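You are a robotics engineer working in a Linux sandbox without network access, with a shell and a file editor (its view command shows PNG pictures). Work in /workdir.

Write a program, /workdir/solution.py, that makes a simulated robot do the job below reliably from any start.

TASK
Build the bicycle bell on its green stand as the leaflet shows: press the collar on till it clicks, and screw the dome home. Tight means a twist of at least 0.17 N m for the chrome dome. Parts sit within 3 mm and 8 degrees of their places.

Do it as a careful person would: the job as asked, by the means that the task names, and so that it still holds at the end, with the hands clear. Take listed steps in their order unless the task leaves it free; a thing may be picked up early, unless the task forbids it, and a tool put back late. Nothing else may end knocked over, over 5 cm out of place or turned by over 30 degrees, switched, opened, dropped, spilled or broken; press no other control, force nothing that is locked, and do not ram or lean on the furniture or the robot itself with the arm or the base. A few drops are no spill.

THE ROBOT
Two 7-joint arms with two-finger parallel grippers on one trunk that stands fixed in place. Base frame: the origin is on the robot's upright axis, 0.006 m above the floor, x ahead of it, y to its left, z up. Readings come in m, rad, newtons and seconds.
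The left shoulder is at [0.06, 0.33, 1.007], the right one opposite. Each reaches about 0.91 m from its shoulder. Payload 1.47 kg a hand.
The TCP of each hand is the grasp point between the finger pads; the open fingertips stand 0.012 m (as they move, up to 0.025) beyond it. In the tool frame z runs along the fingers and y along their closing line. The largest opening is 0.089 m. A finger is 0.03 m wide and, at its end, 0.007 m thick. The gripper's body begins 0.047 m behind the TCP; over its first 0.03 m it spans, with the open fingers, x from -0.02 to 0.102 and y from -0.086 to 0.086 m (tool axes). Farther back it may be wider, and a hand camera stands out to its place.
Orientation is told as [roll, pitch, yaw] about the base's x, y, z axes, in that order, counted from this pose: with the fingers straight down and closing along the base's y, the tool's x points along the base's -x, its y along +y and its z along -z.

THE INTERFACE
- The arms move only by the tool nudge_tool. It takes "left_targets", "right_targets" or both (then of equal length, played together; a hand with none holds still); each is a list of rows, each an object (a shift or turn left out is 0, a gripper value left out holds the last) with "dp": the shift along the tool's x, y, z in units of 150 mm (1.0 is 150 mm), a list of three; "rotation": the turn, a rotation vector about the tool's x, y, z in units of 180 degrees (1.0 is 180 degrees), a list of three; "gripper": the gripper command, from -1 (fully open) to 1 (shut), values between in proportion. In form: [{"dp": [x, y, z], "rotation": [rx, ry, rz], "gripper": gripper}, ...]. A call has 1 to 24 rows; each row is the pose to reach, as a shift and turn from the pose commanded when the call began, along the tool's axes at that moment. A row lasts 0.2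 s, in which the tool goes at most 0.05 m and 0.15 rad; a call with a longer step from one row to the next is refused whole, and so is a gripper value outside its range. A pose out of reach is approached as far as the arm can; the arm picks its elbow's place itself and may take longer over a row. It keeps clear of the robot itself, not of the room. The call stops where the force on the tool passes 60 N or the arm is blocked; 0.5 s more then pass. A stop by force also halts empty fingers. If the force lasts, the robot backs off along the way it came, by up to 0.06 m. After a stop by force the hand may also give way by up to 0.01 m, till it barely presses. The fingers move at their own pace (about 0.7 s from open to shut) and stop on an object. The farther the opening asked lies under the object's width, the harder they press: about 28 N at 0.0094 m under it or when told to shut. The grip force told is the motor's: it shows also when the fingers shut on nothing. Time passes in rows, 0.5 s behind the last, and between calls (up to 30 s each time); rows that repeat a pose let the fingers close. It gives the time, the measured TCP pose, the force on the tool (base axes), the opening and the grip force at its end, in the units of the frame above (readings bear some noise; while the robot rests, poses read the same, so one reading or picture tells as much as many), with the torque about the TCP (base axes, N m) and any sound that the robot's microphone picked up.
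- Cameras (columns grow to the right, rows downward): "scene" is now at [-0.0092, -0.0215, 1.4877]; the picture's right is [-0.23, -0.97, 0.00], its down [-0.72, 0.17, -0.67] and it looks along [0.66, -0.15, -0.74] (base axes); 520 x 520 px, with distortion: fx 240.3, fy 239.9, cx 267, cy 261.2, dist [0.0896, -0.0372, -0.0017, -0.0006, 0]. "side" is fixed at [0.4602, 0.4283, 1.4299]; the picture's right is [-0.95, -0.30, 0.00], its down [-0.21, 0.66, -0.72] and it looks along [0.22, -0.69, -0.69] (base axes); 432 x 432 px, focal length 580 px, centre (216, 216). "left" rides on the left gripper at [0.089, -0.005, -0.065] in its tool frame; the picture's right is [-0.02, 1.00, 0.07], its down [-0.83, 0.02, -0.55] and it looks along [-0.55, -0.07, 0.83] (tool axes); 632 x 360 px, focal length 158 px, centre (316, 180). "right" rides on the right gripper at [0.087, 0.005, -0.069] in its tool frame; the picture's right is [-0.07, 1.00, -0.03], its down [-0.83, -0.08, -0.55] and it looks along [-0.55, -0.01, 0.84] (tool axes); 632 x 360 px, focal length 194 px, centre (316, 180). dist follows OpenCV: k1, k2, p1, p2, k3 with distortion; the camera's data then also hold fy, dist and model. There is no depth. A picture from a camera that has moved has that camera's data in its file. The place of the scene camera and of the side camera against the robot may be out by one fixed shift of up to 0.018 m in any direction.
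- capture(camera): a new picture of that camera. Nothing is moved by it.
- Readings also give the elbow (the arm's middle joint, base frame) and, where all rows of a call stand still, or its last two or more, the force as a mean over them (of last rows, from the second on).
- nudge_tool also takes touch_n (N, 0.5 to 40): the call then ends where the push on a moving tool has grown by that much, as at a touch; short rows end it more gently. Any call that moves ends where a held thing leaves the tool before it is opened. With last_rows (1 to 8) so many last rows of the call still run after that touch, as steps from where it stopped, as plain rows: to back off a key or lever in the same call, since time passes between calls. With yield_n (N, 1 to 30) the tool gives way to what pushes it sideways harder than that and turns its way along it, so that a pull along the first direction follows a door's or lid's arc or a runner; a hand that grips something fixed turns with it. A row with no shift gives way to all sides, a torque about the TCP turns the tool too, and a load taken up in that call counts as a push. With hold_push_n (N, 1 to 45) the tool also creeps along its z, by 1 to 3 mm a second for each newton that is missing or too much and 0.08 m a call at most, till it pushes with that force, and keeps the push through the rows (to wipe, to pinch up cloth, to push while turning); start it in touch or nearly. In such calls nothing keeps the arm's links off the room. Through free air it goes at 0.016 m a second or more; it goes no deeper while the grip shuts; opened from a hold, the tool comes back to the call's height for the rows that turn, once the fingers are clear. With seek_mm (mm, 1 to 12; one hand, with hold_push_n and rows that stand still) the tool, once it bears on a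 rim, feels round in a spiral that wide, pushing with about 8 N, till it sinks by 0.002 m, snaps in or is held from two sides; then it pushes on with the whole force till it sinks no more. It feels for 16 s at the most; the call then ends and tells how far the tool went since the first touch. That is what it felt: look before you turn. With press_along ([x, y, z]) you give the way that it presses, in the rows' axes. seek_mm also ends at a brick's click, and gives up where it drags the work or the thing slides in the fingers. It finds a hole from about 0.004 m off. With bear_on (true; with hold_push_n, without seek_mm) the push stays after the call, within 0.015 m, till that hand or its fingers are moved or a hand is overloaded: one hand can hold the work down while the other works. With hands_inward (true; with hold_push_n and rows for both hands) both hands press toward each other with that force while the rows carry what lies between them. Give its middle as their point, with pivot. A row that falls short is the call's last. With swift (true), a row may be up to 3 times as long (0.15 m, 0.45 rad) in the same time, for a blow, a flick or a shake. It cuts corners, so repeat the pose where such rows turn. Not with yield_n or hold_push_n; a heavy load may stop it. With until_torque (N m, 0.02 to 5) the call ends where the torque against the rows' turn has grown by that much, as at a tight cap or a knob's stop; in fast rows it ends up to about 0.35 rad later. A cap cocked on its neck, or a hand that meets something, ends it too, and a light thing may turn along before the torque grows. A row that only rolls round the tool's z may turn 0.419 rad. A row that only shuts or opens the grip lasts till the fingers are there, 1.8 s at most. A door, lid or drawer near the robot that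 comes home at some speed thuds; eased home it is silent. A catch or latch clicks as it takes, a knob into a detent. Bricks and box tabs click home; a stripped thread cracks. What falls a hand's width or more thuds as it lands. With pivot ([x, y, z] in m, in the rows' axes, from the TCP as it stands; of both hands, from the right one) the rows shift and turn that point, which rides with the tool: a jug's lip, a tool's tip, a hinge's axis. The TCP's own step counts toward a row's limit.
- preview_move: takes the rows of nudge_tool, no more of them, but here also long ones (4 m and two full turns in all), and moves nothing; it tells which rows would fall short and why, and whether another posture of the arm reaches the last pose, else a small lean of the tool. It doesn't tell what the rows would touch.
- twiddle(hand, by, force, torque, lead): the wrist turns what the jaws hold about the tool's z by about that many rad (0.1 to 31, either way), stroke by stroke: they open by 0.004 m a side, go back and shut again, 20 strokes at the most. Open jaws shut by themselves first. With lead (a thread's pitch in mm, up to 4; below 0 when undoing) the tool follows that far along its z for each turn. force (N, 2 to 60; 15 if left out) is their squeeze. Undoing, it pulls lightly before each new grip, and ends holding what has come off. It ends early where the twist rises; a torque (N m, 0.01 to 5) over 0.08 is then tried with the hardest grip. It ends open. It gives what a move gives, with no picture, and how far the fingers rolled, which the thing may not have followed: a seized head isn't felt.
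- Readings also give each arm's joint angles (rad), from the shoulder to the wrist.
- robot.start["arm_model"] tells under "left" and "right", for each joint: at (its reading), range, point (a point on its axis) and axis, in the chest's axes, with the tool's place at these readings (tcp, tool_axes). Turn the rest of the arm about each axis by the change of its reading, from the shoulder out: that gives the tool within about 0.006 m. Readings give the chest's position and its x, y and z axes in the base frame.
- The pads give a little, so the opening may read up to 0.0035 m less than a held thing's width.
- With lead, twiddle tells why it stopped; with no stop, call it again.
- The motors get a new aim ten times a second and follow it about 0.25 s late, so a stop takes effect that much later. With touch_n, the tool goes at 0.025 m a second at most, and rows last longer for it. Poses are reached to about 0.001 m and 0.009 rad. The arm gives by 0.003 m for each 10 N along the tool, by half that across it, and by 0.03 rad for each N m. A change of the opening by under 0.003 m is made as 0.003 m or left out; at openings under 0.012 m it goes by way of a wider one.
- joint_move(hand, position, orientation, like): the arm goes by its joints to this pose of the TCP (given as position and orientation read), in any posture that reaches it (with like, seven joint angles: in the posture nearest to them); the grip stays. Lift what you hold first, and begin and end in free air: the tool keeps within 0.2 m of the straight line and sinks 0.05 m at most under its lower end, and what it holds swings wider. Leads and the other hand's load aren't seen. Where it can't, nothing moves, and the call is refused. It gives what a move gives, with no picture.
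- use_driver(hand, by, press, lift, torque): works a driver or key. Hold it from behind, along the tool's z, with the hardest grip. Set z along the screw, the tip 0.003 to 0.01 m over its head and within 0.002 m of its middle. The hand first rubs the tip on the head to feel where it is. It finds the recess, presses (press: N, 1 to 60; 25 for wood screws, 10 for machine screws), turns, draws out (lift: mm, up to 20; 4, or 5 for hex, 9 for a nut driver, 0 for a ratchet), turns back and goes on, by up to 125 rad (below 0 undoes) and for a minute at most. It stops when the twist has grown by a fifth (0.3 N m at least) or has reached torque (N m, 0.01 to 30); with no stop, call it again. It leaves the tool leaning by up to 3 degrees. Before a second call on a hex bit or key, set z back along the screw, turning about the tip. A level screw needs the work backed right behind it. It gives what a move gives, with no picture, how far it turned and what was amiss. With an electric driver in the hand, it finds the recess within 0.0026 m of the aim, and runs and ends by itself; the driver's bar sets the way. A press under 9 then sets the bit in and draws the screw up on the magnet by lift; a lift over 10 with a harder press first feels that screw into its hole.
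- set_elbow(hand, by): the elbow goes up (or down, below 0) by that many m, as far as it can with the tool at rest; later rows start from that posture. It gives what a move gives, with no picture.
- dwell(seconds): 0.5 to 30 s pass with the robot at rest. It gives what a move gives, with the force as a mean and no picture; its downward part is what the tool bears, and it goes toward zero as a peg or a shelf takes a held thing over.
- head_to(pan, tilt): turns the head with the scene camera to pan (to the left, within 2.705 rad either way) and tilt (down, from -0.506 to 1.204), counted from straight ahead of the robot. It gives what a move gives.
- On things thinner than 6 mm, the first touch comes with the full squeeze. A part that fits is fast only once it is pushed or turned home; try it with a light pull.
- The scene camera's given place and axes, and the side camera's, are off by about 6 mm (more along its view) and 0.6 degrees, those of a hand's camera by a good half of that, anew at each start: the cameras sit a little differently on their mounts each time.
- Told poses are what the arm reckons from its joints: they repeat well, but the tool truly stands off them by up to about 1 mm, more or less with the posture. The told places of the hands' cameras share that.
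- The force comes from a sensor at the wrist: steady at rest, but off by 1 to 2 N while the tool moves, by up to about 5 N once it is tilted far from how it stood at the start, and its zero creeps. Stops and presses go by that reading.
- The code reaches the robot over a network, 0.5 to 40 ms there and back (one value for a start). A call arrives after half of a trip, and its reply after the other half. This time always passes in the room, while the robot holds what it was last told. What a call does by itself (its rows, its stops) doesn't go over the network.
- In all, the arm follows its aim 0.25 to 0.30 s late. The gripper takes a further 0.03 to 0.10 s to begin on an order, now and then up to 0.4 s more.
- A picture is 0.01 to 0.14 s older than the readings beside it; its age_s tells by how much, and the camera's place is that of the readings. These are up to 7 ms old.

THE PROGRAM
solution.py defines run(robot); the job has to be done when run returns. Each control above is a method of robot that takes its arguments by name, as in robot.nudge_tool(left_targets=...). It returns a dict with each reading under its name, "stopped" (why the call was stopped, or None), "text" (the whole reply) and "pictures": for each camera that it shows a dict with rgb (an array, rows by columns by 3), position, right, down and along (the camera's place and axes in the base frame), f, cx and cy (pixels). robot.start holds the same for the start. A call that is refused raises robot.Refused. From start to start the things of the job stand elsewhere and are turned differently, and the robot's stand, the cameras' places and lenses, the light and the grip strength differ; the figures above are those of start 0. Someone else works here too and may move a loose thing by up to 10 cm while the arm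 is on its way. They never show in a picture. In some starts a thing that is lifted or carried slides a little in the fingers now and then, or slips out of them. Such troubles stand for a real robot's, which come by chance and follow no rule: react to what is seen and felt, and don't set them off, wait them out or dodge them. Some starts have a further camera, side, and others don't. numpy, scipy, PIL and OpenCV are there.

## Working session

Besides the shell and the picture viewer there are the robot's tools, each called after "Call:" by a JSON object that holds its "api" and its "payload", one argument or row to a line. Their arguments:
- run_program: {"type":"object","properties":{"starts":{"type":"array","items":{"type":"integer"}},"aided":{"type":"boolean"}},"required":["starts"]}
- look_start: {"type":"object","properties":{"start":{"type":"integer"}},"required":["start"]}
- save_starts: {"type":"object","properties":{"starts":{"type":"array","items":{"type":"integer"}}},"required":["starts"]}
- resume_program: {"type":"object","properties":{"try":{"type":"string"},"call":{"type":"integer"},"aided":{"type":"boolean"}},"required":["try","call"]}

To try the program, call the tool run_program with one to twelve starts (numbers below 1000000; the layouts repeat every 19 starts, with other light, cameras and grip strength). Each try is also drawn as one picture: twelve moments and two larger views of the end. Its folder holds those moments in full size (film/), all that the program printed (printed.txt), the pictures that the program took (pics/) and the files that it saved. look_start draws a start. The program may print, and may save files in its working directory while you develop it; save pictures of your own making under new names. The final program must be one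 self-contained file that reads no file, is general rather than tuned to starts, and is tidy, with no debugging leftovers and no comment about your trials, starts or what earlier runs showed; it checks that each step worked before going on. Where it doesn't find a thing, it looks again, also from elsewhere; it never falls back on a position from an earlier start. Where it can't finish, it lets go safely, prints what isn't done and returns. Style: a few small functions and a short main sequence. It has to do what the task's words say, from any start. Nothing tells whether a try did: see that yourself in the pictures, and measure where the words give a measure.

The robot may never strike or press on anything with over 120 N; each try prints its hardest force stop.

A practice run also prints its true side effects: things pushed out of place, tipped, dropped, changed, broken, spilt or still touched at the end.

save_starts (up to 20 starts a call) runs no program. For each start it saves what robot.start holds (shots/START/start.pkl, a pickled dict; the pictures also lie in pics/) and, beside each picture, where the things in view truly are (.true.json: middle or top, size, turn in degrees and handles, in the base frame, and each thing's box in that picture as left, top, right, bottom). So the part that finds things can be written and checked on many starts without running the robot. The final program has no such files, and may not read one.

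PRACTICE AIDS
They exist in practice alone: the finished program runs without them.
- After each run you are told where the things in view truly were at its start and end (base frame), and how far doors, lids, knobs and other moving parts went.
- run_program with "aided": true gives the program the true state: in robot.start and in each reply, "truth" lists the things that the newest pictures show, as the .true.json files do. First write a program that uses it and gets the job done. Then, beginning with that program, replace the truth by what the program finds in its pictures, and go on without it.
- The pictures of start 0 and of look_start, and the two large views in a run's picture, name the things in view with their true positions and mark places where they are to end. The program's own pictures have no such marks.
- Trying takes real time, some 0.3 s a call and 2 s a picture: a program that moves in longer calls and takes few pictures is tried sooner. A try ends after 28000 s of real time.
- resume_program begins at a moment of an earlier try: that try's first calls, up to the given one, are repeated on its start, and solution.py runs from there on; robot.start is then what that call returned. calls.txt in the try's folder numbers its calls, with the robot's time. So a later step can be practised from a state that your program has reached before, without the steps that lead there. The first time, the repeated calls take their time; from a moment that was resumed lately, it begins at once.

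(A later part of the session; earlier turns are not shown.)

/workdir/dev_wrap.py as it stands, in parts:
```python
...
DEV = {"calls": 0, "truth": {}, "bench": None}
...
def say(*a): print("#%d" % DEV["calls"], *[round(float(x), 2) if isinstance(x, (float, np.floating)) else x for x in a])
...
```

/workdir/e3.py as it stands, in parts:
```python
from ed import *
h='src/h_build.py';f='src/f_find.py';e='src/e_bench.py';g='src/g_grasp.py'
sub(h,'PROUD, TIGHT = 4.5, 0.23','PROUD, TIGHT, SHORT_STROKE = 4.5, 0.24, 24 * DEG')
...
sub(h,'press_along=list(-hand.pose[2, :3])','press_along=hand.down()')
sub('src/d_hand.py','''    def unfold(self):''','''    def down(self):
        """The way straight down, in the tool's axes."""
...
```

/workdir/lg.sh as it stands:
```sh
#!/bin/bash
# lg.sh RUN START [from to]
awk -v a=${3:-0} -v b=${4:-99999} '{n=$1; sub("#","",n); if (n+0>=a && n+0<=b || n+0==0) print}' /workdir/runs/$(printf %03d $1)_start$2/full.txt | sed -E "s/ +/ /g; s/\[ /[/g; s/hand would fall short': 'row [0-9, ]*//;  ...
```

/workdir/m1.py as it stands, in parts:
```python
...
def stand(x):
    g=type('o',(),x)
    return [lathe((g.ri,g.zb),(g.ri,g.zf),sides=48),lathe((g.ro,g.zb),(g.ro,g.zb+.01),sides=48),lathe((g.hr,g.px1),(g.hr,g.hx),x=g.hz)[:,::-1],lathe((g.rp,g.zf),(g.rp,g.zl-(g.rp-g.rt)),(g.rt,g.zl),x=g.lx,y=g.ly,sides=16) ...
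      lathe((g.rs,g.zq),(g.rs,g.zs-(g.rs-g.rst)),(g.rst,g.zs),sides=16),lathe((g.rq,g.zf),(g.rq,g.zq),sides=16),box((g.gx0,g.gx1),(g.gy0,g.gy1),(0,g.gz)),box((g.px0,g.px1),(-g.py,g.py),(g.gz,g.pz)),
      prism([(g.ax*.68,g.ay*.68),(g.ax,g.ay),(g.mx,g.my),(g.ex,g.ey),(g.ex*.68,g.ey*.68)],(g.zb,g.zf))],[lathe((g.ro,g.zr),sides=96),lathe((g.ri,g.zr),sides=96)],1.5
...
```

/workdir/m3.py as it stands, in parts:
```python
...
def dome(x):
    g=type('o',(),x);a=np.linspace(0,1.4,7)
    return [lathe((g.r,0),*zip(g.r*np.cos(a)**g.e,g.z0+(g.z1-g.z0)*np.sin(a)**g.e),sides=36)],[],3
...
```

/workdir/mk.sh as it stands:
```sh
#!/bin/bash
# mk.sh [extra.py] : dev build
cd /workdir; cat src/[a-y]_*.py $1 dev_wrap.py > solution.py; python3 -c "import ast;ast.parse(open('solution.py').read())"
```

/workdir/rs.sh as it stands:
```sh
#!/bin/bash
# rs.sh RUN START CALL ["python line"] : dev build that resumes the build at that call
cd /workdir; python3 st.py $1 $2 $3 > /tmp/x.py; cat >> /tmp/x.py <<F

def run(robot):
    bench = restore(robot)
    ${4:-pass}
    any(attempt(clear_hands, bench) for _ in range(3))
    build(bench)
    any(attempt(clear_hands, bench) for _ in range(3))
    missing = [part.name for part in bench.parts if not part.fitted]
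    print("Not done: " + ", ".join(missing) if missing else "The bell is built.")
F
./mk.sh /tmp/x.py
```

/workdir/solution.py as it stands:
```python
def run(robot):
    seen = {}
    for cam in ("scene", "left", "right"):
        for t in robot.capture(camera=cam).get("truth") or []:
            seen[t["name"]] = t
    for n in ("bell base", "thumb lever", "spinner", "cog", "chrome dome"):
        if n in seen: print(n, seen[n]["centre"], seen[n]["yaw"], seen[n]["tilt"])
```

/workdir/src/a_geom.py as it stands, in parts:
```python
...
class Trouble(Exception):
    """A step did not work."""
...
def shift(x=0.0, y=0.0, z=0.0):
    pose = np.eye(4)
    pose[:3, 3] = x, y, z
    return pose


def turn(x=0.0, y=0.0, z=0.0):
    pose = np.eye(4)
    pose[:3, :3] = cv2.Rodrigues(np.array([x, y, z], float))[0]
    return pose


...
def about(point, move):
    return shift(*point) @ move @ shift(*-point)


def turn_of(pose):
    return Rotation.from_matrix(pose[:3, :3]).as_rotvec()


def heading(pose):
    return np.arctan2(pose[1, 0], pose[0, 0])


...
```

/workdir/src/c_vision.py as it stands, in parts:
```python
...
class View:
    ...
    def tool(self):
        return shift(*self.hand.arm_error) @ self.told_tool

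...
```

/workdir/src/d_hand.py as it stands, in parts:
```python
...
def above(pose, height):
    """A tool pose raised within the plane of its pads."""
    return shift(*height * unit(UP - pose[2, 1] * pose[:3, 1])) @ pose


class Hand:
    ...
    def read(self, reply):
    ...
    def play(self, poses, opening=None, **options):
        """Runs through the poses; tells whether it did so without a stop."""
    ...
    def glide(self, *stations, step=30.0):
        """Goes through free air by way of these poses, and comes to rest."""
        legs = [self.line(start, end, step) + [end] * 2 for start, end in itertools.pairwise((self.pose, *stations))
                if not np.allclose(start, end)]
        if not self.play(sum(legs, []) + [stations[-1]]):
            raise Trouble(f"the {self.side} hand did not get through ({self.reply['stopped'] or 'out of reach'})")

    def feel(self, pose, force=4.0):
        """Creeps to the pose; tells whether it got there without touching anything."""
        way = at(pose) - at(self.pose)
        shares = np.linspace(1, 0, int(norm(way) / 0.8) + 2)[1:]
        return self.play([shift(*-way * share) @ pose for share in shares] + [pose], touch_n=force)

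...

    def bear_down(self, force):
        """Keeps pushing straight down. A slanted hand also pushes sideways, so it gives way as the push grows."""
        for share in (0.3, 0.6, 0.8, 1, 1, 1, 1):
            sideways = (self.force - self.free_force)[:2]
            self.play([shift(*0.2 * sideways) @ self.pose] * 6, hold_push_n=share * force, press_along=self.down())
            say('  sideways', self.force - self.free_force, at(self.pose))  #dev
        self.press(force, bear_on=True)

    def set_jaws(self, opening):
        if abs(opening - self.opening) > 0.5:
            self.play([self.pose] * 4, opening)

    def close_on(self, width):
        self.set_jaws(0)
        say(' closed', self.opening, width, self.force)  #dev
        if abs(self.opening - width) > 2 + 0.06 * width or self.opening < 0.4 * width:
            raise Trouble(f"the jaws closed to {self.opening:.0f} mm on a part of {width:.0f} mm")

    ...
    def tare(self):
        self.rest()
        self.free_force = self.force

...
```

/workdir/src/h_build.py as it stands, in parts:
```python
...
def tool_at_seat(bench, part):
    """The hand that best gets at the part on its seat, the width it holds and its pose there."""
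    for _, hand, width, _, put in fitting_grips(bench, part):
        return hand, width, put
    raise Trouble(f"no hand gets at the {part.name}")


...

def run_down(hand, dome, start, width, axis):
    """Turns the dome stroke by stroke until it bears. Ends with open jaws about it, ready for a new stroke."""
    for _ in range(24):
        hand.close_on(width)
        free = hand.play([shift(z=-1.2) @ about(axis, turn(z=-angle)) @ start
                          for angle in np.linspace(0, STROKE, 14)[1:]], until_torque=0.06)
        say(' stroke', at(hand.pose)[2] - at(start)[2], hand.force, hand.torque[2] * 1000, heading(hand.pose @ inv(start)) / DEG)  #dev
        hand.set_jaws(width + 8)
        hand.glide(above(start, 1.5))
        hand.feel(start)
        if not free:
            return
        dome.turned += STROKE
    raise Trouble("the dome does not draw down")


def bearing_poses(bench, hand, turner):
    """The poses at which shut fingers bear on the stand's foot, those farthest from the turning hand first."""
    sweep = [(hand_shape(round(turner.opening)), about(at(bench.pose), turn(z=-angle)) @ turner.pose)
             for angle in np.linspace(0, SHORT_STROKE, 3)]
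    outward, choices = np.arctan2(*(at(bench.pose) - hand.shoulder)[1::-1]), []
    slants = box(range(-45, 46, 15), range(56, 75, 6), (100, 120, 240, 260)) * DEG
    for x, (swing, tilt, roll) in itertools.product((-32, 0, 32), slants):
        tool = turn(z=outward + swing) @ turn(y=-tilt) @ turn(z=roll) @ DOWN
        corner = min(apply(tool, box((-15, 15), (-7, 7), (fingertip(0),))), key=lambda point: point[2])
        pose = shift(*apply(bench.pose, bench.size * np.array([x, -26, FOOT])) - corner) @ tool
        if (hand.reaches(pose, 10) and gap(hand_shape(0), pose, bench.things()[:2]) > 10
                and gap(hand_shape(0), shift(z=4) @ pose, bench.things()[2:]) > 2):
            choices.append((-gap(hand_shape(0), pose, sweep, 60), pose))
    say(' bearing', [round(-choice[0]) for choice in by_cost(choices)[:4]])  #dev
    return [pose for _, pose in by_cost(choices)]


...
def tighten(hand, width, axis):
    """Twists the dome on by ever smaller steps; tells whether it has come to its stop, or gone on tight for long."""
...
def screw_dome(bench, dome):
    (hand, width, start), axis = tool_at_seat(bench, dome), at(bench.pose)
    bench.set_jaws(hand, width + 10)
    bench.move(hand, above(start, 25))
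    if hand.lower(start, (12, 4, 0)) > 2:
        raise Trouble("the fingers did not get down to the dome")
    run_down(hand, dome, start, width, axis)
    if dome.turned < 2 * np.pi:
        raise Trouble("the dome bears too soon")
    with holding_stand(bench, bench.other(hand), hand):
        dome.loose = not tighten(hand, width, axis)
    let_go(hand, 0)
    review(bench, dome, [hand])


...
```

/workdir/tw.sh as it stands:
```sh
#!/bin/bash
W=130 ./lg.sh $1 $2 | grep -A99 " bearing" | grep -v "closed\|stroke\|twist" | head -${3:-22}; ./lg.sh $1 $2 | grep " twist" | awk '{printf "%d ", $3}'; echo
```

```bash
cd /workdir && python3 - <<'E'
p='src/h_build.py'; s=open(p).read()
old=s[s.index('def run_down'):s.index('def bearing_poses')]
new='''def run_down(hand, dome, start, width, to_axis):
    """Turns the dome stroke by stroke until it bears. Ends with open jaws about it, ready for a new stroke.

    The hand keeps giving way to what it feels sideways, since a grip off the middle would rock the stand.
    """
    hand.tare()
    for _ in range(24):
        hand.close_on(width)
        start = hand.relief() @ start
        free = hand.play([shift(z=-1.2) @ about(at(start) + to_axis, turn(z=-angle)) @ start
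                          for angle in np.linspace(0, STROKE, 14)[1:]], until_torque=0.06)
        say(' stroke', at(hand.pose)[2] - at(start)[2], hand.force - hand.free_force, hand.torque[2] * 1000, heading(hand.pose @ inv(start)) / DEG, at(start)[:2])  #dev
        start = hand.relief() @ start
        hand.set_jaws(width + 8)
        hand.glide(above(start, 1.5))
        hand.feel(start)
        if not free:
            return
        dome.turned += STROKE
    raise Trouble("the dome does not draw down")


'''
s=s.replace(old,new)
s=s.replace('''    (hand, width, start), axis = tool_at_seat(bench, dome), at(bench.pose)
''','''    hand, width, start = tool_at_seat(bench, dome)
    to_axis = at(bench.pose) - at(start)
''')
s=s.replace("run_down(hand, dome, start, width, axis)\n    if","run_down(hand, dome, start, width, to_axis)\n    if")
s=s.replace("dome.loose = not tighten(hand, width, axis)","dome.loose = not tighten(hand, width, at(hand.pose) + to_axis)")
open(p,'w').write(s)
p='src/d_hand.py'; s=open(p).read()
s=s.replace('''    def bear_down(self, force):''','''    def relief(self):
        """The shift that eases the sideways push on the tool."""
        return shift(*0.2 * (self.force - self.free_force)[:2])

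    def bear_down(self, force):''')
s=s.replace('''            sideways = (self.force - self.free_force)[:2]
            self.play([shift(*0.2 * sideways) @ self.pose] * 6,''','''            self.play([self.relief() @ self.pose] * 6,''')
open(p,'w').write(s)
E
W=150 ./lg.sh 58 101 575 606; W=150 ./lg.sh 52 82 | grep "review dome\| stroke\|  *closed 5" | head -50; grep -n "def track_fitted" -A28 src/f_find.py; grep -n "def seated" -A14 src/e_bench.py
```

```text
#583 stand 1.04 1 [-0. 0.15] -0.13
#583 review dome [0.72 0.69 0.62 0.35 0.19 0.17 0.16] [0.03 0.29 2.03] 0.55 [-1.4 0.5 67.6] lean 0
#583 lever -0.68 0.42 True
#589 closed 54.8 55.03 [0.6 -0.2 -0.1]
#590 stroke -0.11 [0.4 -0.1 2.2] 0.0 -90.33
#594 closed 54.8 55.03 [0.7 -0.2 0. ]
#595 stroke -0.61 [-1.2 1.6 1.8] 20.0 -89.76
#599 closed 54.8 55.03 [0.6 -0.5 -0.2]
#600 stroke 0.39 [1.6 0. 3.1] 10.0 -90.33
#604 closed 54.8 55.03 [0.6 -0.4 0. ]
#605 stroke -0.11 [0.5 -0.2 2.5] 20.0 -89.81
The bell is built.
#838 closed 54.7 55.24 [-1. -1.5 0.2]
#870 closed 55.1 55.24 [-0.2 0.4 3.9]
#897 review dome [0.54 0.53 0.47 0.23 0.14 0.15 0.12] [0. 0.12 2.11] 0.41 [3.8 5.4 67.9] lean 0 | true d [0.7 0.4 1. ] tilt 0
#904 closed 55.1 55.24 [0.1 0. 1.4]
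#905 stroke 0.7 [-0.6 0.1 4. ] 40.0 -89.77
#909 closed 55.1 55.24 [0.5 -0.2 1.4]
#910 stroke 0.1 [-0.8 0.6 4.7] 40.0 -89.83
#914 closed 55.1 55.24 [0.4 0. 1.2]
#915 stroke 0.0 [-0.4 0.7 4.2] 40.0 -90.12
#919 closed 54.7 55.24 [0.4 -0.1 1.2]
#920 stroke -0.7 [1.3 -0.2 2.4] 40.0 -89.95
#924 closed 55.1 55.24 [0.4 -0.1 1.2]
#925 stroke -0.1 [1.3 0. 3.6] 40.0 -90.06
#929 closed 55.1 55.24 [0.8 -0.3 1.3]
#930 stroke -0.1 [2.1 -2.9 3.3] 50.0 -90.06
#934 closed 55.1 55.24 [0.3 -0.2 1.2]
#935 stroke -0.7 [0.9 -0.3 1.8] 10.0 -90.29
#939 closed 55.1 55.24 [2.3 -2.4 0.9]
#940 stroke 0.0 [-2.3 -2.1 4.3] 50.0 -90.17
#944 closed 55.1 55.24 [0.4 0.3 1.3]
#945 stroke 0.1 [0.6 0.7 3.9] 40.0 -90.35
#949 closed 54.7 55.24 [0.4 -0.2 1.4]
#950 stroke 0.2 [-1.1 0.1 4.5] 40.0 -89.95
#954 closed 55.1 55.24 [3.1 -0.6 2.4]
#955 stroke 0.5 [0.3 -0.5 5.9] 40.0 -89.83
#959 closed 55.1 55.24 [0.6 -0.1 1.5]
#960 stroke 0.1 [0.7 -0.2 1.6] -80.0 -74.76
#980 closed 54.4 55.24 [-2.3 0.6 3.3]
#1017 review dome [0.58 0.53 0.29 0.19 0.15 0.12 0.12] [-0.15 0.17 0.07] -1.49 [3.9 4.4 65.9] lean 0 | true d [0.5 -0.1 1. ] tilt 0
307:def track_fitted(bench, views):
308-    """Sees whether the fitted parts that can swivel or jump off have stayed in their places."""
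309-    uncovered = bench.parts[:1] if bench.on_pin(bench.parts[-1]) else bench.parts
310-    for part in [part for part in uncovered if part.fitted]:
311-        screens = bench.things(part)[2:]
312-        part.pose = bench.seat(part) if part.symmetry == ROUND else swivelled_pose(views, part, screens)
313-        if part.name == "ring" and in_sight(views, part, part.pose, screens):
314-            part.lost = match(views, part, part.pose, screens) < 0.15
315-        part.fitted = bench.seated(part)
316-        if part.name in ('lever', 'spinner', 'ring'): say('  ', part.name, heading(inv(bench.seat(part)) @ part.pose) / DEG, match(views, part, part.pose, screens), part.fitted)  #dev
317-    bench.ground = Ground(bench)
318-
319-
320-def survey_bench(bench, distance):
321-    """Pictures of the whole bench, with the places of the stand and the boards brought up to date."""
322-    right, middle, left = (bench.inspect(apply(bench.board_pose, (x, -20, 0)), distance, 2) for x in (210, 0, -190))
323-    views = right + middle + left
324-    track_stand(bench, middle)
325-    bench.board_pose = fit_pose(views, board_shape(bench.size), bench.board_pose, [3, 3, 0.001, 0.0001, 0.0001, 1],
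326-                                (8, 6, 4, 3, 2), bench.things()[2:])
327-    bench.set_next_edge(next_edge(bench, left))
328-    say('edge', next_edge(bench, left), at(inv(bench.pose) @ bench.board_pose), heading(inv(bench.pose) @ bench.board_pose) / DEG)  #dev
329-    return views
330-
331-
332-def survey_bell(bench, distance):
333-    """Pictures of the bell and the stand's foot from all round."""
334-    views = bench.inspect(apply(bench.pose, RIM * UP), distance - 90, 4)
335-    track_stand(bench, views)
59:    def seated(self, part):
60-        return self.on_pin(part, 2, 5)
61-
62-    def astray(self, part):
63-        """Tells whether the part has fallen into the bell."""
64-        x, y, z = apply(inv(self.pose), part.middle()) / self.size
65-        return np.hypot(x, y) < 28 and z > FLOOR - 3 and not (part.fitted or self.on_pin(part))
66-
67-    def other(self, hand):
68-        return self.hands[hand is self.hands[0]]
69-
70-    def pegs(self, part):
71-        return [self.board_pose @ shift(*self.size * np.array(peg[1:4])) for peg in PEGS if peg[0] == part.name]
72-
73-    def things(self, but=None):
```

```bash
cd /workdir && cat > /tmp/trace.py <<'F'

_close = Hand.close_on
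def close_on(self, width):
    _close(self, width)
    self.robot.capture(camera="scene")
    t = DEV["truth"].get("bell base", [{}])[0]
    say("   base", t.get("centre"), t.get("yaw"), t.get("tilt"), DEV["truth"].get("thumb lever", [{}])[0].get("yaw"))
Hand.close_on = close_on
F
./rs.sh 58 101 583; cat /tmp/trace.py >> /tmp/x.py; ./mk.sh /tmp/x.py
```

```text
(no output)
```

Call:
{"api": "resume_program", "payload": {
  "try": "058_start101",
  "call": 583,
  "aided": true
}}

```text
start 101: the program ran to its end; ended at 1530 s after 155 calls; force stops 0; side effects: none; picture: runs/061_start101/film.png
truly, at the start (base frame, m): thumb lever middle [0.596, -0.027, 0.745], turned -37.0 degrees; cog middle [0.624, 0.099, 0.754], turned -112.0 degrees; spinner middle [0.75, 0.079, 0.754], turned -101.0 degrees; chrome dome middle [0.788, -0.123, 0.755], turned 61.0 degrees; black lock nut middle [0.537, 0.322, 0.754], turned -77.0 degrees; lock washer middle [0.515, 0.375, 0.755], turned -77.0 degrees; hub cone middle [0.598, 0.336, 0.755], turned -77.0 degrees; snap ring middle [0.571, 0.408, 0.755], turned -77.0 degrees; bell base middle [0.678, 0.029, 0.786], turned -76.0 degrees; driver middle [0.667, 0.362, 0.756], turned -77.0 degrees; bicycle bell board middle [0.675, 0.028, 0.744], turned -76.0 degrees
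truly, at the end (base frame, m): thumb lever middle [0.66, 0.036, 0.813], turned -80.0 degrees; cog middle [0.685, 0.018, 0.808], turned -104.0 degrees; spinner middle [0.682, 0.031, 0.813], turned -75.0 degrees; chrome dome middle [0.682, 0.031, 0.821], turned -1.0 degrees; black lock nut middle [0.537, 0.322, 0.754], turned -77.0 degrees; lock washer middle [0.515, 0.375, 0.755], turned -77.0 degrees; hub cone middle [0.598, 0.336, 0.755], turned -77.0 degrees; snap ring middle [0.571, 0.408, 0.755], turned -77.0 degrees; hub sprocket middle [0.533, 0.495, 0.754], turned -77.0 degrees; driver middle [0.667, 0.362, 0.756], turned -77.0 degrees; ball cage middle [0.652, 0.444, 0.756], turned -77.0 degrees; ball ring middle [0.629, 0.529, 0.751], turned -77.0 degrees; axle stand middle [0.575, 0.623, 0.809], turned -77.0 degrees; hub gear board middle [0.546, 0.612, 0.746], turned -77.0 degrees
The bell is built.
```

```bash
cd /workdir && W=130 ./lg.sh 61 101 | grep -v "twist\|sideways"; ./tw.sh 61 101 0
```

```text
#18 confirm dome 0.88 [-1.1 0.5 68.6] lean 0 | true d [0.4 0.4 -1.1] tilt 0
#25 closed 54.8 55.03 [0.2 0.2 2.2]
#26 base [0.678, 0.029, 0.786] -76.0 0 -76.0
#27 stroke 0.99 [1.3 0.6 4.2] 20.0 -89.89 [679.51 28.5 ]
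#31 closed 54.8 55.03 [0.7 -0.3 -0.1]
#32 base [0.678, 0.029, 0.786] -76.0 0 -76.0
#33 stroke -0.01 [-4.9 3.3 2.4] 20.0 -89.89 [679.81 28.6 ]
#37 closed 54.8 55.03 [0.5 -2.5 -0.1]
#38 base [0.678, 0.029, 0.786] -76.0 0 -76.0
#39 stroke 0.09 [2.8 -1.9 1.4] 20.0 -89.95 [678.83 28.8 ]
#43 closed 54.8 55.03 [0.3 -0.4 0. ]
#44 base [0.678, 0.029, 0.786] -76.0 0 -76.0
#45 stroke 0.09 [-2.8 2.6 3.4] 30.0 -89.55 [679.35 28.38]
#49 closed 54.8 55.03 [1.6 -2.5 0.1]
#50 base [0.678, 0.029, 0.786] -76.0 0 -76.0
#51 stroke -0.11 [-2.2 1. 3.5] 20.0 -89.78 [679.01 28.44]
#55 closed 54.8 55.03 [0.5 -0.3 0.2]
#56 base [0.678, 0.029, 0.786] -76.0 0 -76.0
#57 stroke 0.29 [0. 2.8 3.8] 30.0 -90.35 [678.57 28.62]
#61 closed 54.8 55.03 [0.5 -0.9 0.2]
#62 base [0.678, 0.03, 0.786] -76.0 0 -76.0
#63 stroke -0.01 [0.8 0.3 3.2] 30.0 -89.83 [678.57 29.04]
#67 closed 54.8 55.03 [0.4 -0.4 0.4]
#68 base [0.678, 0.03, 0.786] -76.0 0 -76.0
#69 stroke 0.09 [2.3 1.1 3. ] 30.0 -89.89 [678.71 29.06]
#73 closed 54.4 55.03 [0.4 -0.5 0.2]
#74 base [0.679, 0.03, 0.786] -78.0 0 -78.0
#75 stroke -0.21 [1.2 2.9 2.5] 20.0 -90.18 [679.15 29.22]
#79 closed 54.4 55.03 [0.9 -2.8 1.9]
#80 base [0.679, 0.03, 0.786] -78.0 0 -78.0
#81 stroke 0.09 [0.5 0.5 3.5] 10.0 -89.95 [679.47 29.28]
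#85 closed 54.4 55.03 [0.3 -0.4 0.2]
#86 base [0.68, 0.031, 0.786] -79.0 0 -80.0
#87 stroke 0.29 [2.4 3.6 3.5] 20.0 -89.78 [679.53 29.34]
#91 closed 54.0 55.03 [0.4 -0.3 0.1]
#92 base [0.68, 0.031, 0.786] -79.0 0 -80.0
 #93 nudge_tool row 13: the torque grew by the amount asked; the commanded pose is {} 
#93 stroke -0.61 [0.3 0.6 0.8] -70.0 -85.65 [679.99 30.04]
#97 bearing [22, 22, 22, 21]
 #104 nudge_tool row 11: touch {} 
#112 bears -79.0 [-0.96 0.29 -1.96] [-0.6 -0.4 23.2] 0.0 [-2.4 -0.08 -0.53]
#113 closed 54.8 55.03 [-1.4 -2.1 1.3]
#114 base [0.681, 0.031, 0.786] -79.0 0 -80.0
#132 eased [-3.56 -2.11 -0.76] [1.3 -0.2 2.2] 0.0 [-0.19 -0.05 -0.1 ]
#133 up [-3.66 -2.11 3.44] [0.6 -0.1 -0.5]
#148 stand 0.84 1 [2.25 1.32] -2.19
#148 review dome [0.71 0.64 0.45 0.24 0.23 0.19 0.15] [0.46 0.3 0.04] 0.22 [-2.1 3.4 65.6] lean 1 | true d [-0.1 0.9 -0.1] tilt 0
#148 lever -3.01 0.35 True
The bell is built.
79 81 89 89 109 110 99 119 119 110 99 120 118 120 118 591 
```

```bash
cd /workdir && sed -i 's|say(. stroke., at(hand.pose)\[2\] - at(start)\[2\], |say(" stroke", at(hand.pose) - at(start), |' src/h_build.py && sed -i 's|^        start = hand.relief() @ start\n        free||' src/h_build.py && python3 - <<'E'
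p='/workdir/src/h_build.py'; s=open(p).read()
s=s.replace('''        hand.close_on(width)
        start = hand.relief() @ start
''','''        hand.close_on(width)
        say(" stroke from", at(hand.pose) - at(start), turn_of(hand.pose @ inv(start)) / DEG, np.array(hand.reply[hand.side + "_joint angles"]) / DEG)  #dev
        start = hand.relief() @ start
''')
s=s.replace("heading(hand.pose @ inv(start)) / DEG, at(start)[:2])  #dev","heading(hand.pose @ inv(start)) / DEG, at(start)[:2], np.array(hand.reply[hand.side + '_joint angles']) / DEG)  #dev")
open(p,'w').write(s)
E
./rs.sh 58 101 583; cat /tmp/trace.py >> /tmp/x.py; ./mk.sh /tmp/x.py
```

```text
(no output)
```

Call:
{"api": "resume_program", "payload": {
  "try": "058_start101",
  "call": 583,
  "aided": true
}}

```text
start 101: the program ran to its end; ended at 1529 s after 156 calls; force stops 0; side effects: none; picture: runs/062_start101/film.png
truly, at the start (base frame, m): thumb lever middle [0.596, -0.027, 0.745], turned -37.0 degrees; cog middle [0.624, 0.099, 0.754], turned -112.0 degrees; spinner middle [0.75, 0.079, 0.754], turned -101.0 degrees; chrome dome middle [0.788, -0.123, 0.755], turned 61.0 degrees; black lock nut middle [0.537, 0.322, 0.754], turned -77.0 degrees; lock washer middle [0.515, 0.375, 0.755], turned -77.0 degrees; hub cone middle [0.598, 0.336, 0.755], turned -77.0 degrees; snap ring middle [0.571, 0.408, 0.755], turned -77.0 degrees; bell base middle [0.678, 0.029, 0.786], turned -76.0 degrees; driver middle [0.667, 0.362, 0.756], turned -77.0 degrees; bicycle bell board middle [0.675, 0.028, 0.744], turned -76.0 degrees
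truly, at the end (base frame, m): thumb lever middle [0.658, 0.035, 0.813], turned -80.0 degrees; chrome dome middle [0.68, 0.029, 0.821], turned -2.0 degrees; black lock nut middle [0.537, 0.322, 0.754], turned -77.0 degrees; lock washer middle [0.515, 0.375, 0.755], turned -77.0 degrees; hub cone middle [0.598, 0.336, 0.755], turned -77.0 degrees; snap ring middle [0.571, 0.408, 0.755], turned -77.0 degrees; hub sprocket middle [0.533, 0.495, 0.754], turned -77.0 degrees; driver middle [0.667, 0.362, 0.756], turned -77.0 degrees; ball cage middle [0.652, 0.444, 0.756], turned -77.0 degrees; ball ring middle [0.629, 0.529, 0.751], turned -77.0 degrees; hub gear board middle [0.546, 0.612, 0.746], turned -77.0 degrees; axle stand middle [0.575, 0.623, 0.809], turned -77.0 degrees
The bell is built.
```

```bash
cd /workdir && W=170 ./lg.sh 62 101 | grep "stroke"
```

```text
#26 stroke from [0.2 0.25 -0.01] [0.27 0.11 -0.04] [19.08 54.37 12.89 58.33 -11.52 68.58 52.88]
#27 stroke [-0.34 0.21 -0.21] [0.2 0.1 2.6] -10.0 -90.23 [679.81 28.26] [10.43 56.49 29.39 59.19 -26.13 69.67 -31.11]
#32 stroke from [-0.18 0.49 0.79] [-0.06 -0.15 -0.04] [18.68 53.97 13.29 59.07 -11.52 68.01 52.88]
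#33 stroke [-0.22 0.11 0.69] [-1.6 0.7 2.6] 20.0 -89.95 [679.89 28.26] [11.8 56.38 26.87 58.21 -23.49 70.07 -32.09]
#38 stroke from [0.1 0.27 -0.21] [0.31 0. -0.15] [19.08 54.32 12.89 58.5 -11.52 68.41 52.88]
#39 stroke [0.1 0.19 -0.31] [-1. 3.9 2.7] 20.0 -89.55 [679.57 28.38] [10.77 56.72 28.99 58.61 -25.73 70.07 -30.71]
#44 stroke from [0.4 -0.39 0.29] [0.15 -0.06 -0.15] [19.02 54.2 13.01 58.73 -11.4 68.18 52.71]
#45 stroke [-0.2 -1.59 -0.01] [0.6 -2.8 1.8] 0.0 -90.06 [679.37 29.16] [10.89 56.89 29.22 58.1 -25.73 70.7 -31.23]
#50 stroke from [-0.02 -0.23 -0.31] [0.33 -0.05 0.02] [19.08 54.09 12.89 58.79 -11.57 68.18 53.11]
#51 stroke [-0.54 -0.77 -0.41] [1.1 -2.5 1.9] 10.0 -90.23 [679.61 28.54] [10.71 56.49 29.11 59.01 -25.73 69.79 -31.28]
#56 stroke from [-0.56 0.53 -0.01] [-0.19 -0.14 0.25] [18.91 53.57 12.89 59.82 -11.17 67.38 53.11]
#57 stroke [0.86 0.69 -0.21] [0.8 2.8 2.4] 20.0 -90.23 [679.81 28.08] [11.17 57.3 28.71 57.12 -25.21 71.1 -31.91]
#62 stroke from [0.2 0.03 0.39] [0.26 -0.02 0.13] [19.31 54.2 12.38 58.5 -11. 68.41 52.83]
#63 stroke [0.18 0.95 0.29] [1.5 0.5 3.2] 20.0 -90.18 [679.99 28.62] [10.77 56.09 28.3 59.3 -24.92 69.39 -31.63]
#68 stroke from [-0.22 -0.05 -0.01] [0.41 0.04 0.07] [18.39 54.72 14.38 58.1 -12.89 68.93 53.51]
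#69 stroke [-0.02 0.85 -0.21] [-1.7 1.4 3.6] 20.0 -89.78 [680.29 28.72] [11.17 56.38 27.9 58.79 -24.58 69.67 -31.4 ]
#74 stroke from [0.12 -0.03 -0.41] [0.18 0.32 -0.21] [19.71 54.6 11.8 57.7 -10.31 68.93 52.08]
#75 stroke [-0.16 0.01 -0.71] [0.3 -0.1 0.3] 0.0 -89.78 [679.93 28.96] [10.89 56.21 28.3 59.42 -24.98 69.33 -31.11]
#80 stroke from [-0.32 -0.47 0.29] [0.37 0.15 -0.04] [19.71 54.32 11.97 58.1 -10.71 68.81 52.48]
#81 stroke [-0.12 0.01 0.19] [-2.3 0.5 3.6] 20.0 -89.78 [679.99 28.86] [12.49 56.09 25.73 58.38 -22.8 69.9 -32.09]
#86 stroke from [0.04 -0.19 0.49] [-0.11 0.27 0.02] [20.51 53.97 9.91 58.38 -8.31 68.41 51.39]
#87 stroke [0.58 0.03 0.39] [2.5 -1. 2.6] 30.0 -90.18 [679.09 29.14] [13.18 55.69 23.89 58.5 -20.8 69.61 -33.4 ]
#92 stroke from [-0.02 -0.07 0.09] [0.11 0.04 -0.15] [20.63 53.8 9.8 58.9 -8.59 68.01 51.62]
#93 stroke [0. 0.27 -0.01] [0.3 -0.1 1. ] -50.0 -80.95 [679.57 28.9 ] [13.92 55.12 22.4 59.19 -19.6 68.81 -24.58]
```

```bash
cd /workdir && sed -i 's/hand.play(\[shift(z=-1.2) @ about/hand.play([shift(z=-2) @ about/' src/h_build.py && sed -i '/stroke from/d' src/h_build.py && sed -i "s|, at(start)\[:2\], np.array(hand.reply\[hand.side + '_joint angles'\]) / DEG)|, at(start)[:2])|" src/h_build.py && ./rs.sh 58 101 583; cat /tmp/trace.py >> /tmp/x.py; ./mk.sh /tmp/x.py
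```

```text
(no output)
```

Call:
{"api": "resume_program", "payload": {
  "try": "058_start101",
  "call": 583,
  "aided": true
}}

```text
start 101: the program ran to its end; ended at 2242 s after 518 calls; force stops 0; side effects: bell base tipped; bell base on the floor; bell lever on the floor; bell spring on the floor; bell cog on the floor; bell spinner on the floor; picture: runs/063_start101/film.png
truly, at the start (base frame, m): thumb lever middle [0.596, -0.027, 0.745], turned -37.0 degrees; cog middle [0.624, 0.099, 0.754], turned -112.0 degrees; spinner middle [0.75, 0.079, 0.754], turned -101.0 degrees; chrome dome middle [0.788, -0.123, 0.755], turned 61.0 degrees; black lock nut middle [0.537, 0.322, 0.754], turned -77.0 degrees; lock washer middle [0.515, 0.375, 0.755], turned -77.0 degrees; hub cone middle [0.598, 0.336, 0.755], turned -77.0 degrees; snap ring middle [0.571, 0.408, 0.755], turned -77.0 degrees; bell base middle [0.678, 0.029, 0.786], turned -76.0 degrees; driver middle [0.667, 0.362, 0.756], turned -77.0 degrees; bicycle bell board middle [0.675, 0.028, 0.744], turned -76.0 degrees
truly, at the end (base frame, m): black lock nut middle [0.537, 0.322, 0.754], turned -77.0 degrees; lock washer middle [0.515, 0.375, 0.755], turned -77.0 degrees; hub cone middle [0.598, 0.336, 0.755], turned -77.0 degrees; snap ring middle [0.571, 0.408, 0.755], turned -77.0 degrees; hub sprocket middle [0.533, 0.495, 0.754], turned -77.0 degrees; driver middle [0.667, 0.362, 0.756], turned -77.0 degrees; ball cage middle [0.652, 0.444, 0.756], turned -77.0 degrees; ball ring middle [0.629, 0.529, 0.751], turned -77.0 degrees; axle stand middle [0.575, 0.623, 0.809], turned -77.0 degrees; hub gear board middle [0.546, 0.612, 0.746], turned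 -77.0 degrees
 not where it was
Trouble: the stand is not where it was
Trouble: the stand is not where it was
Trouble: the stand is not where it was
Trouble: the stand is not where it was
Trouble: the stand is not where it was
Trouble: the stand is not where it was
Trouble: the stand is not where it was
Trouble: the stand is not where it was
Trouble: the stand is not where it was
Trouble: the stand is not where it was
Trouble: the stand is not where it was
Trouble: the stand is not where it was
Not done: dome
```

```bash
cd /workdir && W=170 ./lg.sh 63 101 | grep "stroke\|base\|stand\|lever" | cut -c1-100; ./rs.sh 58 101 583 "robot.dwell(seconds=0.7)"; cat /tmp/trace.py >> /tmp/x.py; ./mk.sh /tmp/x.py
```

```text
#26 base [0.678, 0.029, 0.786] -76.0 0 -76.0
#27 stroke [0.12 0.01 0.69] [-1.9 1.6 4.2] 30.0 -89.95 [679.35 28.86]
#32 base [0.678, 0.029, 0.786] -76.0 0 -76.0
#33 stroke [0.18 0.13 0.29] [1.8 -2.1 2.2] 10.0 -89.78 [679.29 28.74]
#38 base [0.678, 0.029, 0.786] -76.0 0 -76.0
#39 stroke [0.62 0.31 -0.51] [-2. 2.5 3.9] 20.0 -90.06 [678.85 28.86]
#44 base [0.678, 0.029, 0.786] -76.0 0 -76.0
#45 stroke [0.6 1.17 0.89] [-1.8 0.1 6.3] 10.0 -89.78 [678.57 28.9 ]
#50 base [0.678, 0.029, 0.786] -76.0 0 -76.0
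#51 stroke [0.78 0.97 0.09] [2.5 0.7 3.2] 20.0 -90.18 [678.19 28.9 ]
#56 base [0.678, 0.029, 0.786] -76.0 0 -76.0
#57 stroke [0.6 0.63 -0.01] [1. 1.3 3. ] 20.0 -89.78 [678.67 29.04]
#62 base [0.678, 0.029, 0.786] -76.0 0 -76.0
#63 stroke [0.2 0.83 -0.01] [-0.8 -0.5 3. ] 20.0 -89.89 [679.07 28.84]
#68 base [0.678, 0.03, 0.786] -76.0 0 -76.0
#69 stroke [1.44 0.71 0.29] [0.7 2. 2.9] 20.0 -90.23 [678.73 28.76]
#74 base [0.679, 0.029, 0.786] -78.0 0 -78.0
#75 stroke [2.46 3.57 0.29] [2.3 1.9 3.6] 30.0 -89.78 [679.01 28.7 ]
#80 base [0.681, 0.031, 0.786] -81.0 0 -77.0
#81 stroke [1.96 3.73 -0.41] [2.3 2.8 1.3] 30.0 -89.95 [679.41 29.04]
#86 base [0.681, 0.03, 0.786] -82.0 0 -78.0
#87 stroke [3.44 5.65 -0.11] [0.9 3. 4.9] 30.0 -89.66 [679.63 29.12]
#92 base [0.683, 0.031, 0.786] -84.0 0 -73.0
#93 stroke [3.74 4.67 0.39] [3. 4. 2.7] 40.0 -89.66 [679.73 29.7 ]
#98 base [0.684, 0.031, 0.786] -86.0 0 -74.0
#99 stroke [2.46 5.27 0.39] [2.2 2.5 3.7] 40.0 -89.26 [680.31 30. ]
#104 base [0.683, 0.032, 0.786] -86.0 0 -75.0
#105 stroke [4.58 5.49 1.29] [2. -1.3 0.1] -30.0 -84.96 [680.79 29.98]
Trouble: the fingers did not come to bear on the stand's foot
#150 base [0.685, 0.032, 0.786] -89.0 0 -77.0
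#181 stand 0.09 22 [127.34 264.27] 21.66
Trouble: the stand is not where it was
#206 stand 0.09 22 [127.9 264.78] 20.36
Trouble: the stand is not where it was
#231 stand 0.23 22 [-81.48 452.98] 60.98
Trouble: the stand is not where it was
#256 stand 0.09 22 [127.69 263.97] 21.12
Trouble: the stand is not where it was
#281 stand 0.09 22 [127.77 264.09] 20.07
Trouble: the stand is not where it was
#306 stand 0.09 22 [128.32 264.53] 19.55
Trouble: the stand is not where it was
#331 stand 0.09 22 [128.09 264.98] 20.04
Trouble: the stand is not where it was
#356 stand 0.09 22 [127.83 264.03] 20.87
Trouble: the stand is not where it was
#381 stand 0.09 22 [127.37 264.27] 21.38
Trouble: the stand is not where it was
#406 stand 0.09 22 [127.62 264.16] 20.57
Trouble: the stand is not where it was
#431 stand 0.22 22 [-82.07 460.41] 67.26
Trouble: the stand is not where it was
#456 stand 0.09 22 [128.31 264.54] 19.47
Trouble: the stand is not where it was
#481 stand 0.09 22 [128.02 264.84] 19.93
Trouble: the stand is not where it was
#506 stand 0.24 22 [-82.62 459.07] 69.82
Trouble: the stand is not where it was
```

Call:
{"api": "resume_program", "payload": {
  "try": "058_start101",
  "call": 583,
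  "aided": true
}}

```text
start 101: the program ran to its end; ended at 1530 s after 156 calls; force stops 0; side effects: none; picture: runs/064_start101/film.png
truly, at the start (base frame, m): thumb lever middle [0.596, -0.027, 0.745], turned -37.0 degrees; cog middle [0.624, 0.099, 0.754], turned -112.0 degrees; spinner middle [0.75, 0.079, 0.754], turned -101.0 degrees; chrome dome middle [0.788, -0.123, 0.755], turned 61.0 degrees; black lock nut middle [0.537, 0.322, 0.754], turned -77.0 degrees; lock washer middle [0.515, 0.375, 0.755], turned -77.0 degrees; hub cone middle [0.598, 0.336, 0.755], turned -77.0 degrees; snap ring middle [0.571, 0.408, 0.755], turned -77.0 degrees; bell base middle [0.678, 0.029, 0.786], turned -76.0 degrees; driver middle [0.667, 0.362, 0.756], turned -77.0 degrees; bicycle bell board middle [0.675, 0.028, 0.744], turned -76.0 degrees
truly, at the end (base frame, m): thumb lever middle [0.656, 0.034, 0.813], turned -78.0 degrees; chrome dome middle [0.679, 0.03, 0.821], turned 1.0 degrees; black lock nut middle [0.537, 0.322, 0.754], turned -77.0 degrees; lock washer middle [0.515, 0.375, 0.755], turned -77.0 degrees; hub cone middle [0.598, 0.336, 0.755], turned -77.0 degrees; snap ring middle [0.571, 0.408, 0.755], turned -77.0 degrees; hub sprocket middle [0.533, 0.495, 0.754], turned -77.0 degrees; driver middle [0.667, 0.362, 0.756], turned -77.0 degrees; ball cage middle [0.652, 0.444, 0.756], turned -77.0 degrees; ball ring middle [0.629, 0.529, 0.751], turned -77.0 degrees; axle stand middle [0.575, 0.623, 0.809], turned -77.0 degrees; hub gear board middle [0.546, 0.612, 0.746], turned -77.0 degrees
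The bell is built.
```

```bash
cd /workdir && W=170 ./lg.sh 64 101 | grep "base\|stand\|lever" | cut -c1-100 | tail -4
```

```text
#93 base [0.677, 0.03, 0.786] -77.0 0 -78.0
#115 base [0.677, 0.03, 0.786] -77.0 0 -78.0
#149 stand 1.04 1 [-0.85 0.27] -1.25
#149 lever -1.2 0.39 True
```

```bash
cd /workdir && W=190 ./lg.sh 63 101 60 182; sed -n '100,160p' runs/063_start101/calls.txt | awk '{printf "%s:%s:%s ", $1,$2,substr($4,1,4)}'; ls runs/063_start101/film runs/063_start101/pics | head -80 | tr '\n' ' '
```

```text
#61 closed 54.8 55.03 [1.6 -2.6 0.2]
#62 base [0.678, 0.029, 0.786] -76.0 0 -76.0
#63 stroke [0.2 0.83 -0.01] [-0.8 -0.5 3. ] 20.0 -89.89 [679.07 28.84]
#67 closed 54.8 55.03 [-0.3 -0.2 0.3]
#68 base [0.678, 0.03, 0.786] -76.0 0 -76.0
#69 stroke [1.44 0.71 0.29] [0.7 2. 2.9] 20.0 -90.23 [678.73 28.76]
#73 closed 54.8 55.03 [1.3 -2.6 0.3]
#74 base [0.679, 0.029, 0.786] -78.0 0 -78.0
#75 stroke [2.46 3.57 0.29] [2.3 1.9 3.6] 30.0 -89.78 [679.01 28.7 ]
#79 closed 54.8 55.03 [0.3 -0.5 0.2]
#80 base [0.681, 0.031, 0.786] -81.0 0 -77.0
#81 stroke [1.96 3.73 -0.41] [2.3 2.8 1.3] 30.0 -89.95 [679.41 29.04]
#85 closed 54.8 55.03 [-0.6 -2.7 1.6]
#86 base [0.681, 0.03, 0.786] -82.0 0 -78.0
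#87 stroke [3.44 5.65 -0.11] [0.9 3. 4.9] 30.0 -89.66 [679.63 29.12]
#91 closed 54.8 55.03 [0.2 -0.4 0.2]
#92 base [0.683, 0.031, 0.786] -84.0 0 -73.0
#93 stroke [3.74 4.67 0.39] [3. 4. 2.7] 40.0 -89.66 [679.73 29.7 ]
#97 closed 54.4 55.03 [0.5 -2.8 1.7]
#98 base [0.684, 0.031, 0.786] -86.0 0 -74.0
#99 stroke [2.46 5.27 0.39] [2.2 2.5 3.7] 40.0 -89.26 [680.31 30. ]
#103 closed 54.8 55.03 [0.8 -2.9 1.5]
#104 base [0.683, 0.032, 0.786] -86.0 0 -75.0
 #105 nudge_tool row 13: the torque grew by the amount asked; the commanded pose is {} 
#105 stroke [4.58 5.49 1.29] [2. -1.3 0.1] -30.0 -84.96 [680.79 29.98]
#109 bearing [22, 22, 22, 22]
#117 eased [-0.36 0.19 -7.76] [0.1 -0.2 0.8] 0.0 [-0.19 -0.03 -0.05]
#118 up [0.14 -0.11 -3.36] [0.6 0.2 -0.5]
Trouble: the fingers did not come to bear on the stand's foot
#138 confirm dome 0.55 [-1.4 5.6 61.6] lean 28 | true d [-2.7 -0.8 5.2] tilt 0
#139 plan dome left interim w 55.03 69.03 tilt [5. 24.] ends 10 at [-121. -16. 5.] yaw 60 grip [-3. -0. 24.] room 0.98
#143 hover 0.72 True [0.72 -0.52 -0. ]
#149 closed 54.8 55.03 [-1.7 2. 2.4]
#150 base [0.685, 0.032, 0.786] -89.0 0 -77.0
#151 lifted 54.8 [-0.6 2.6 -2.5]
Trouble: the left hand did not get through (out of reach)
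 #155 nudge_tool row 4: the held thing left the tool; the commanded pose is now the {} 
 #169 nudge_tool {'heard': 'thud, thud'} 
#181 stand 0.09 22 [127.34 264.27] 21.66
Trouble: the stand is not where it was
Trouble: the stand is not where it was
Trouble: the stand is not where it was
Trouble: the stand is not where it was
Trouble: the stand is not where it was
Trouble: the stand is not where it was
Trouble: the stand is not where it was
Trouble: the stand is not where it was
Trouble: the stand is not where it was
Trouble: the stand is not where it was
Trouble: the stand is not where it was
Trouble: the stand is not where it was
Trouble: the stand is not where it was
Trouble: the stand is not where it was
Not done: dome
100:211.0:nudg 101:212.6:nudg 102:214.2:nudg 103:216.0:nudg 104:217.6:nudg 105:219.8:nudg 106:225.5:nudg 107:227.9:nudg 108:231.3:nudg 109:233.1:nudg 110:234.7:nudg 111:236.2:nudg 112:238.4:nudg 113:240.5:nudg 114:242.6:nudg 115:243.6:dwel 116:243.7:capt 117:247.3:nudg 118:248.4:dwel 119:248.4:capt 120:254.0:nudg 121:256.2:nudg 122:257.2:dwel 123:257.2:capt 124:259.7:prev 125:261.8:nudg 126:267.3:nudg 127:269.7:nudg 128:270.7:dwel 129:270.7:capt 130:275.3:nudg 131:277.7:nudg 132:279.6:nudg 133:281.0:nudg 134:282.8:nudg 135:284.4:nudg 136:286.0:nudg 137:288.2:nudg 138:293.8:nudg 139:295.8:nudg 140:299.0:nudg 141:301.0:nudg 142:302.6:nudg 143:304.1:nudg 144:306.3:nudg 145:307.4:dwel 146:308.4:dwel 147:310.6:nudg 148:312.0:nudg 149:313.9:join 150:318.6:nudg 151:320.1:join 152:322.1:nudg 153:325.8:nudg 154:326.8:dwel 155:326.9:capt 156:331.8:nudg 157:332.8:dwel 158:332.9:capt 159:336.5:nudg 160:337.6:dwel runs/063_start101/film: 00_1216s.png 01_1280s.png 02_1305s.png 03_1342s.png 04_1365s.png 05_1394s.png 06_1420s.png 07_1512s.png 08_1628s.png 09_1901s.png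 10_2109s.png 11_2242s.png  runs/063_start101/pics: 1002_left.json 1002_left.png 1011_right.json 1011_right.png 1014_right.json 1014_right.png 1018_left.json 1018_left.png 1021_left.json 1021_left.png 1024_left.json 1024_left.png 1027_left.json 1027_left.png 1037_right.json 1037_right.png 1040_right.json 1040_right.png 1044_left.json 1044_left.png 1047_left.json 1047_left.png 1050_left.json 1050_left.png 1053_left.json 1053_left.png 1062_right.json 1062_right.png 1065_right.json 1065_right.png 1069_left.json 1069_left.png 1072_left.json 1072_left.png 1075_left.json 1075_left.png 1078_left.json 1078_left.png 1087_right.json 1087_right.png 1090_right.json 1090_right.png 1095_left.json 1095_left.png 1098_left.json 1098_left.png 1101_left.json 1101_left.png 1104_left.json 1104_left.png 1113_right.json 1113_right.png 1116_right.json 1116_right.png 1120_left.json 1120_left.png 1123_left.json 1123_left.png 1126_left.json 1126_left.png 1129_left.json 1129_left.png 1138_right.json 1138_right.png 1141_right.json 
```

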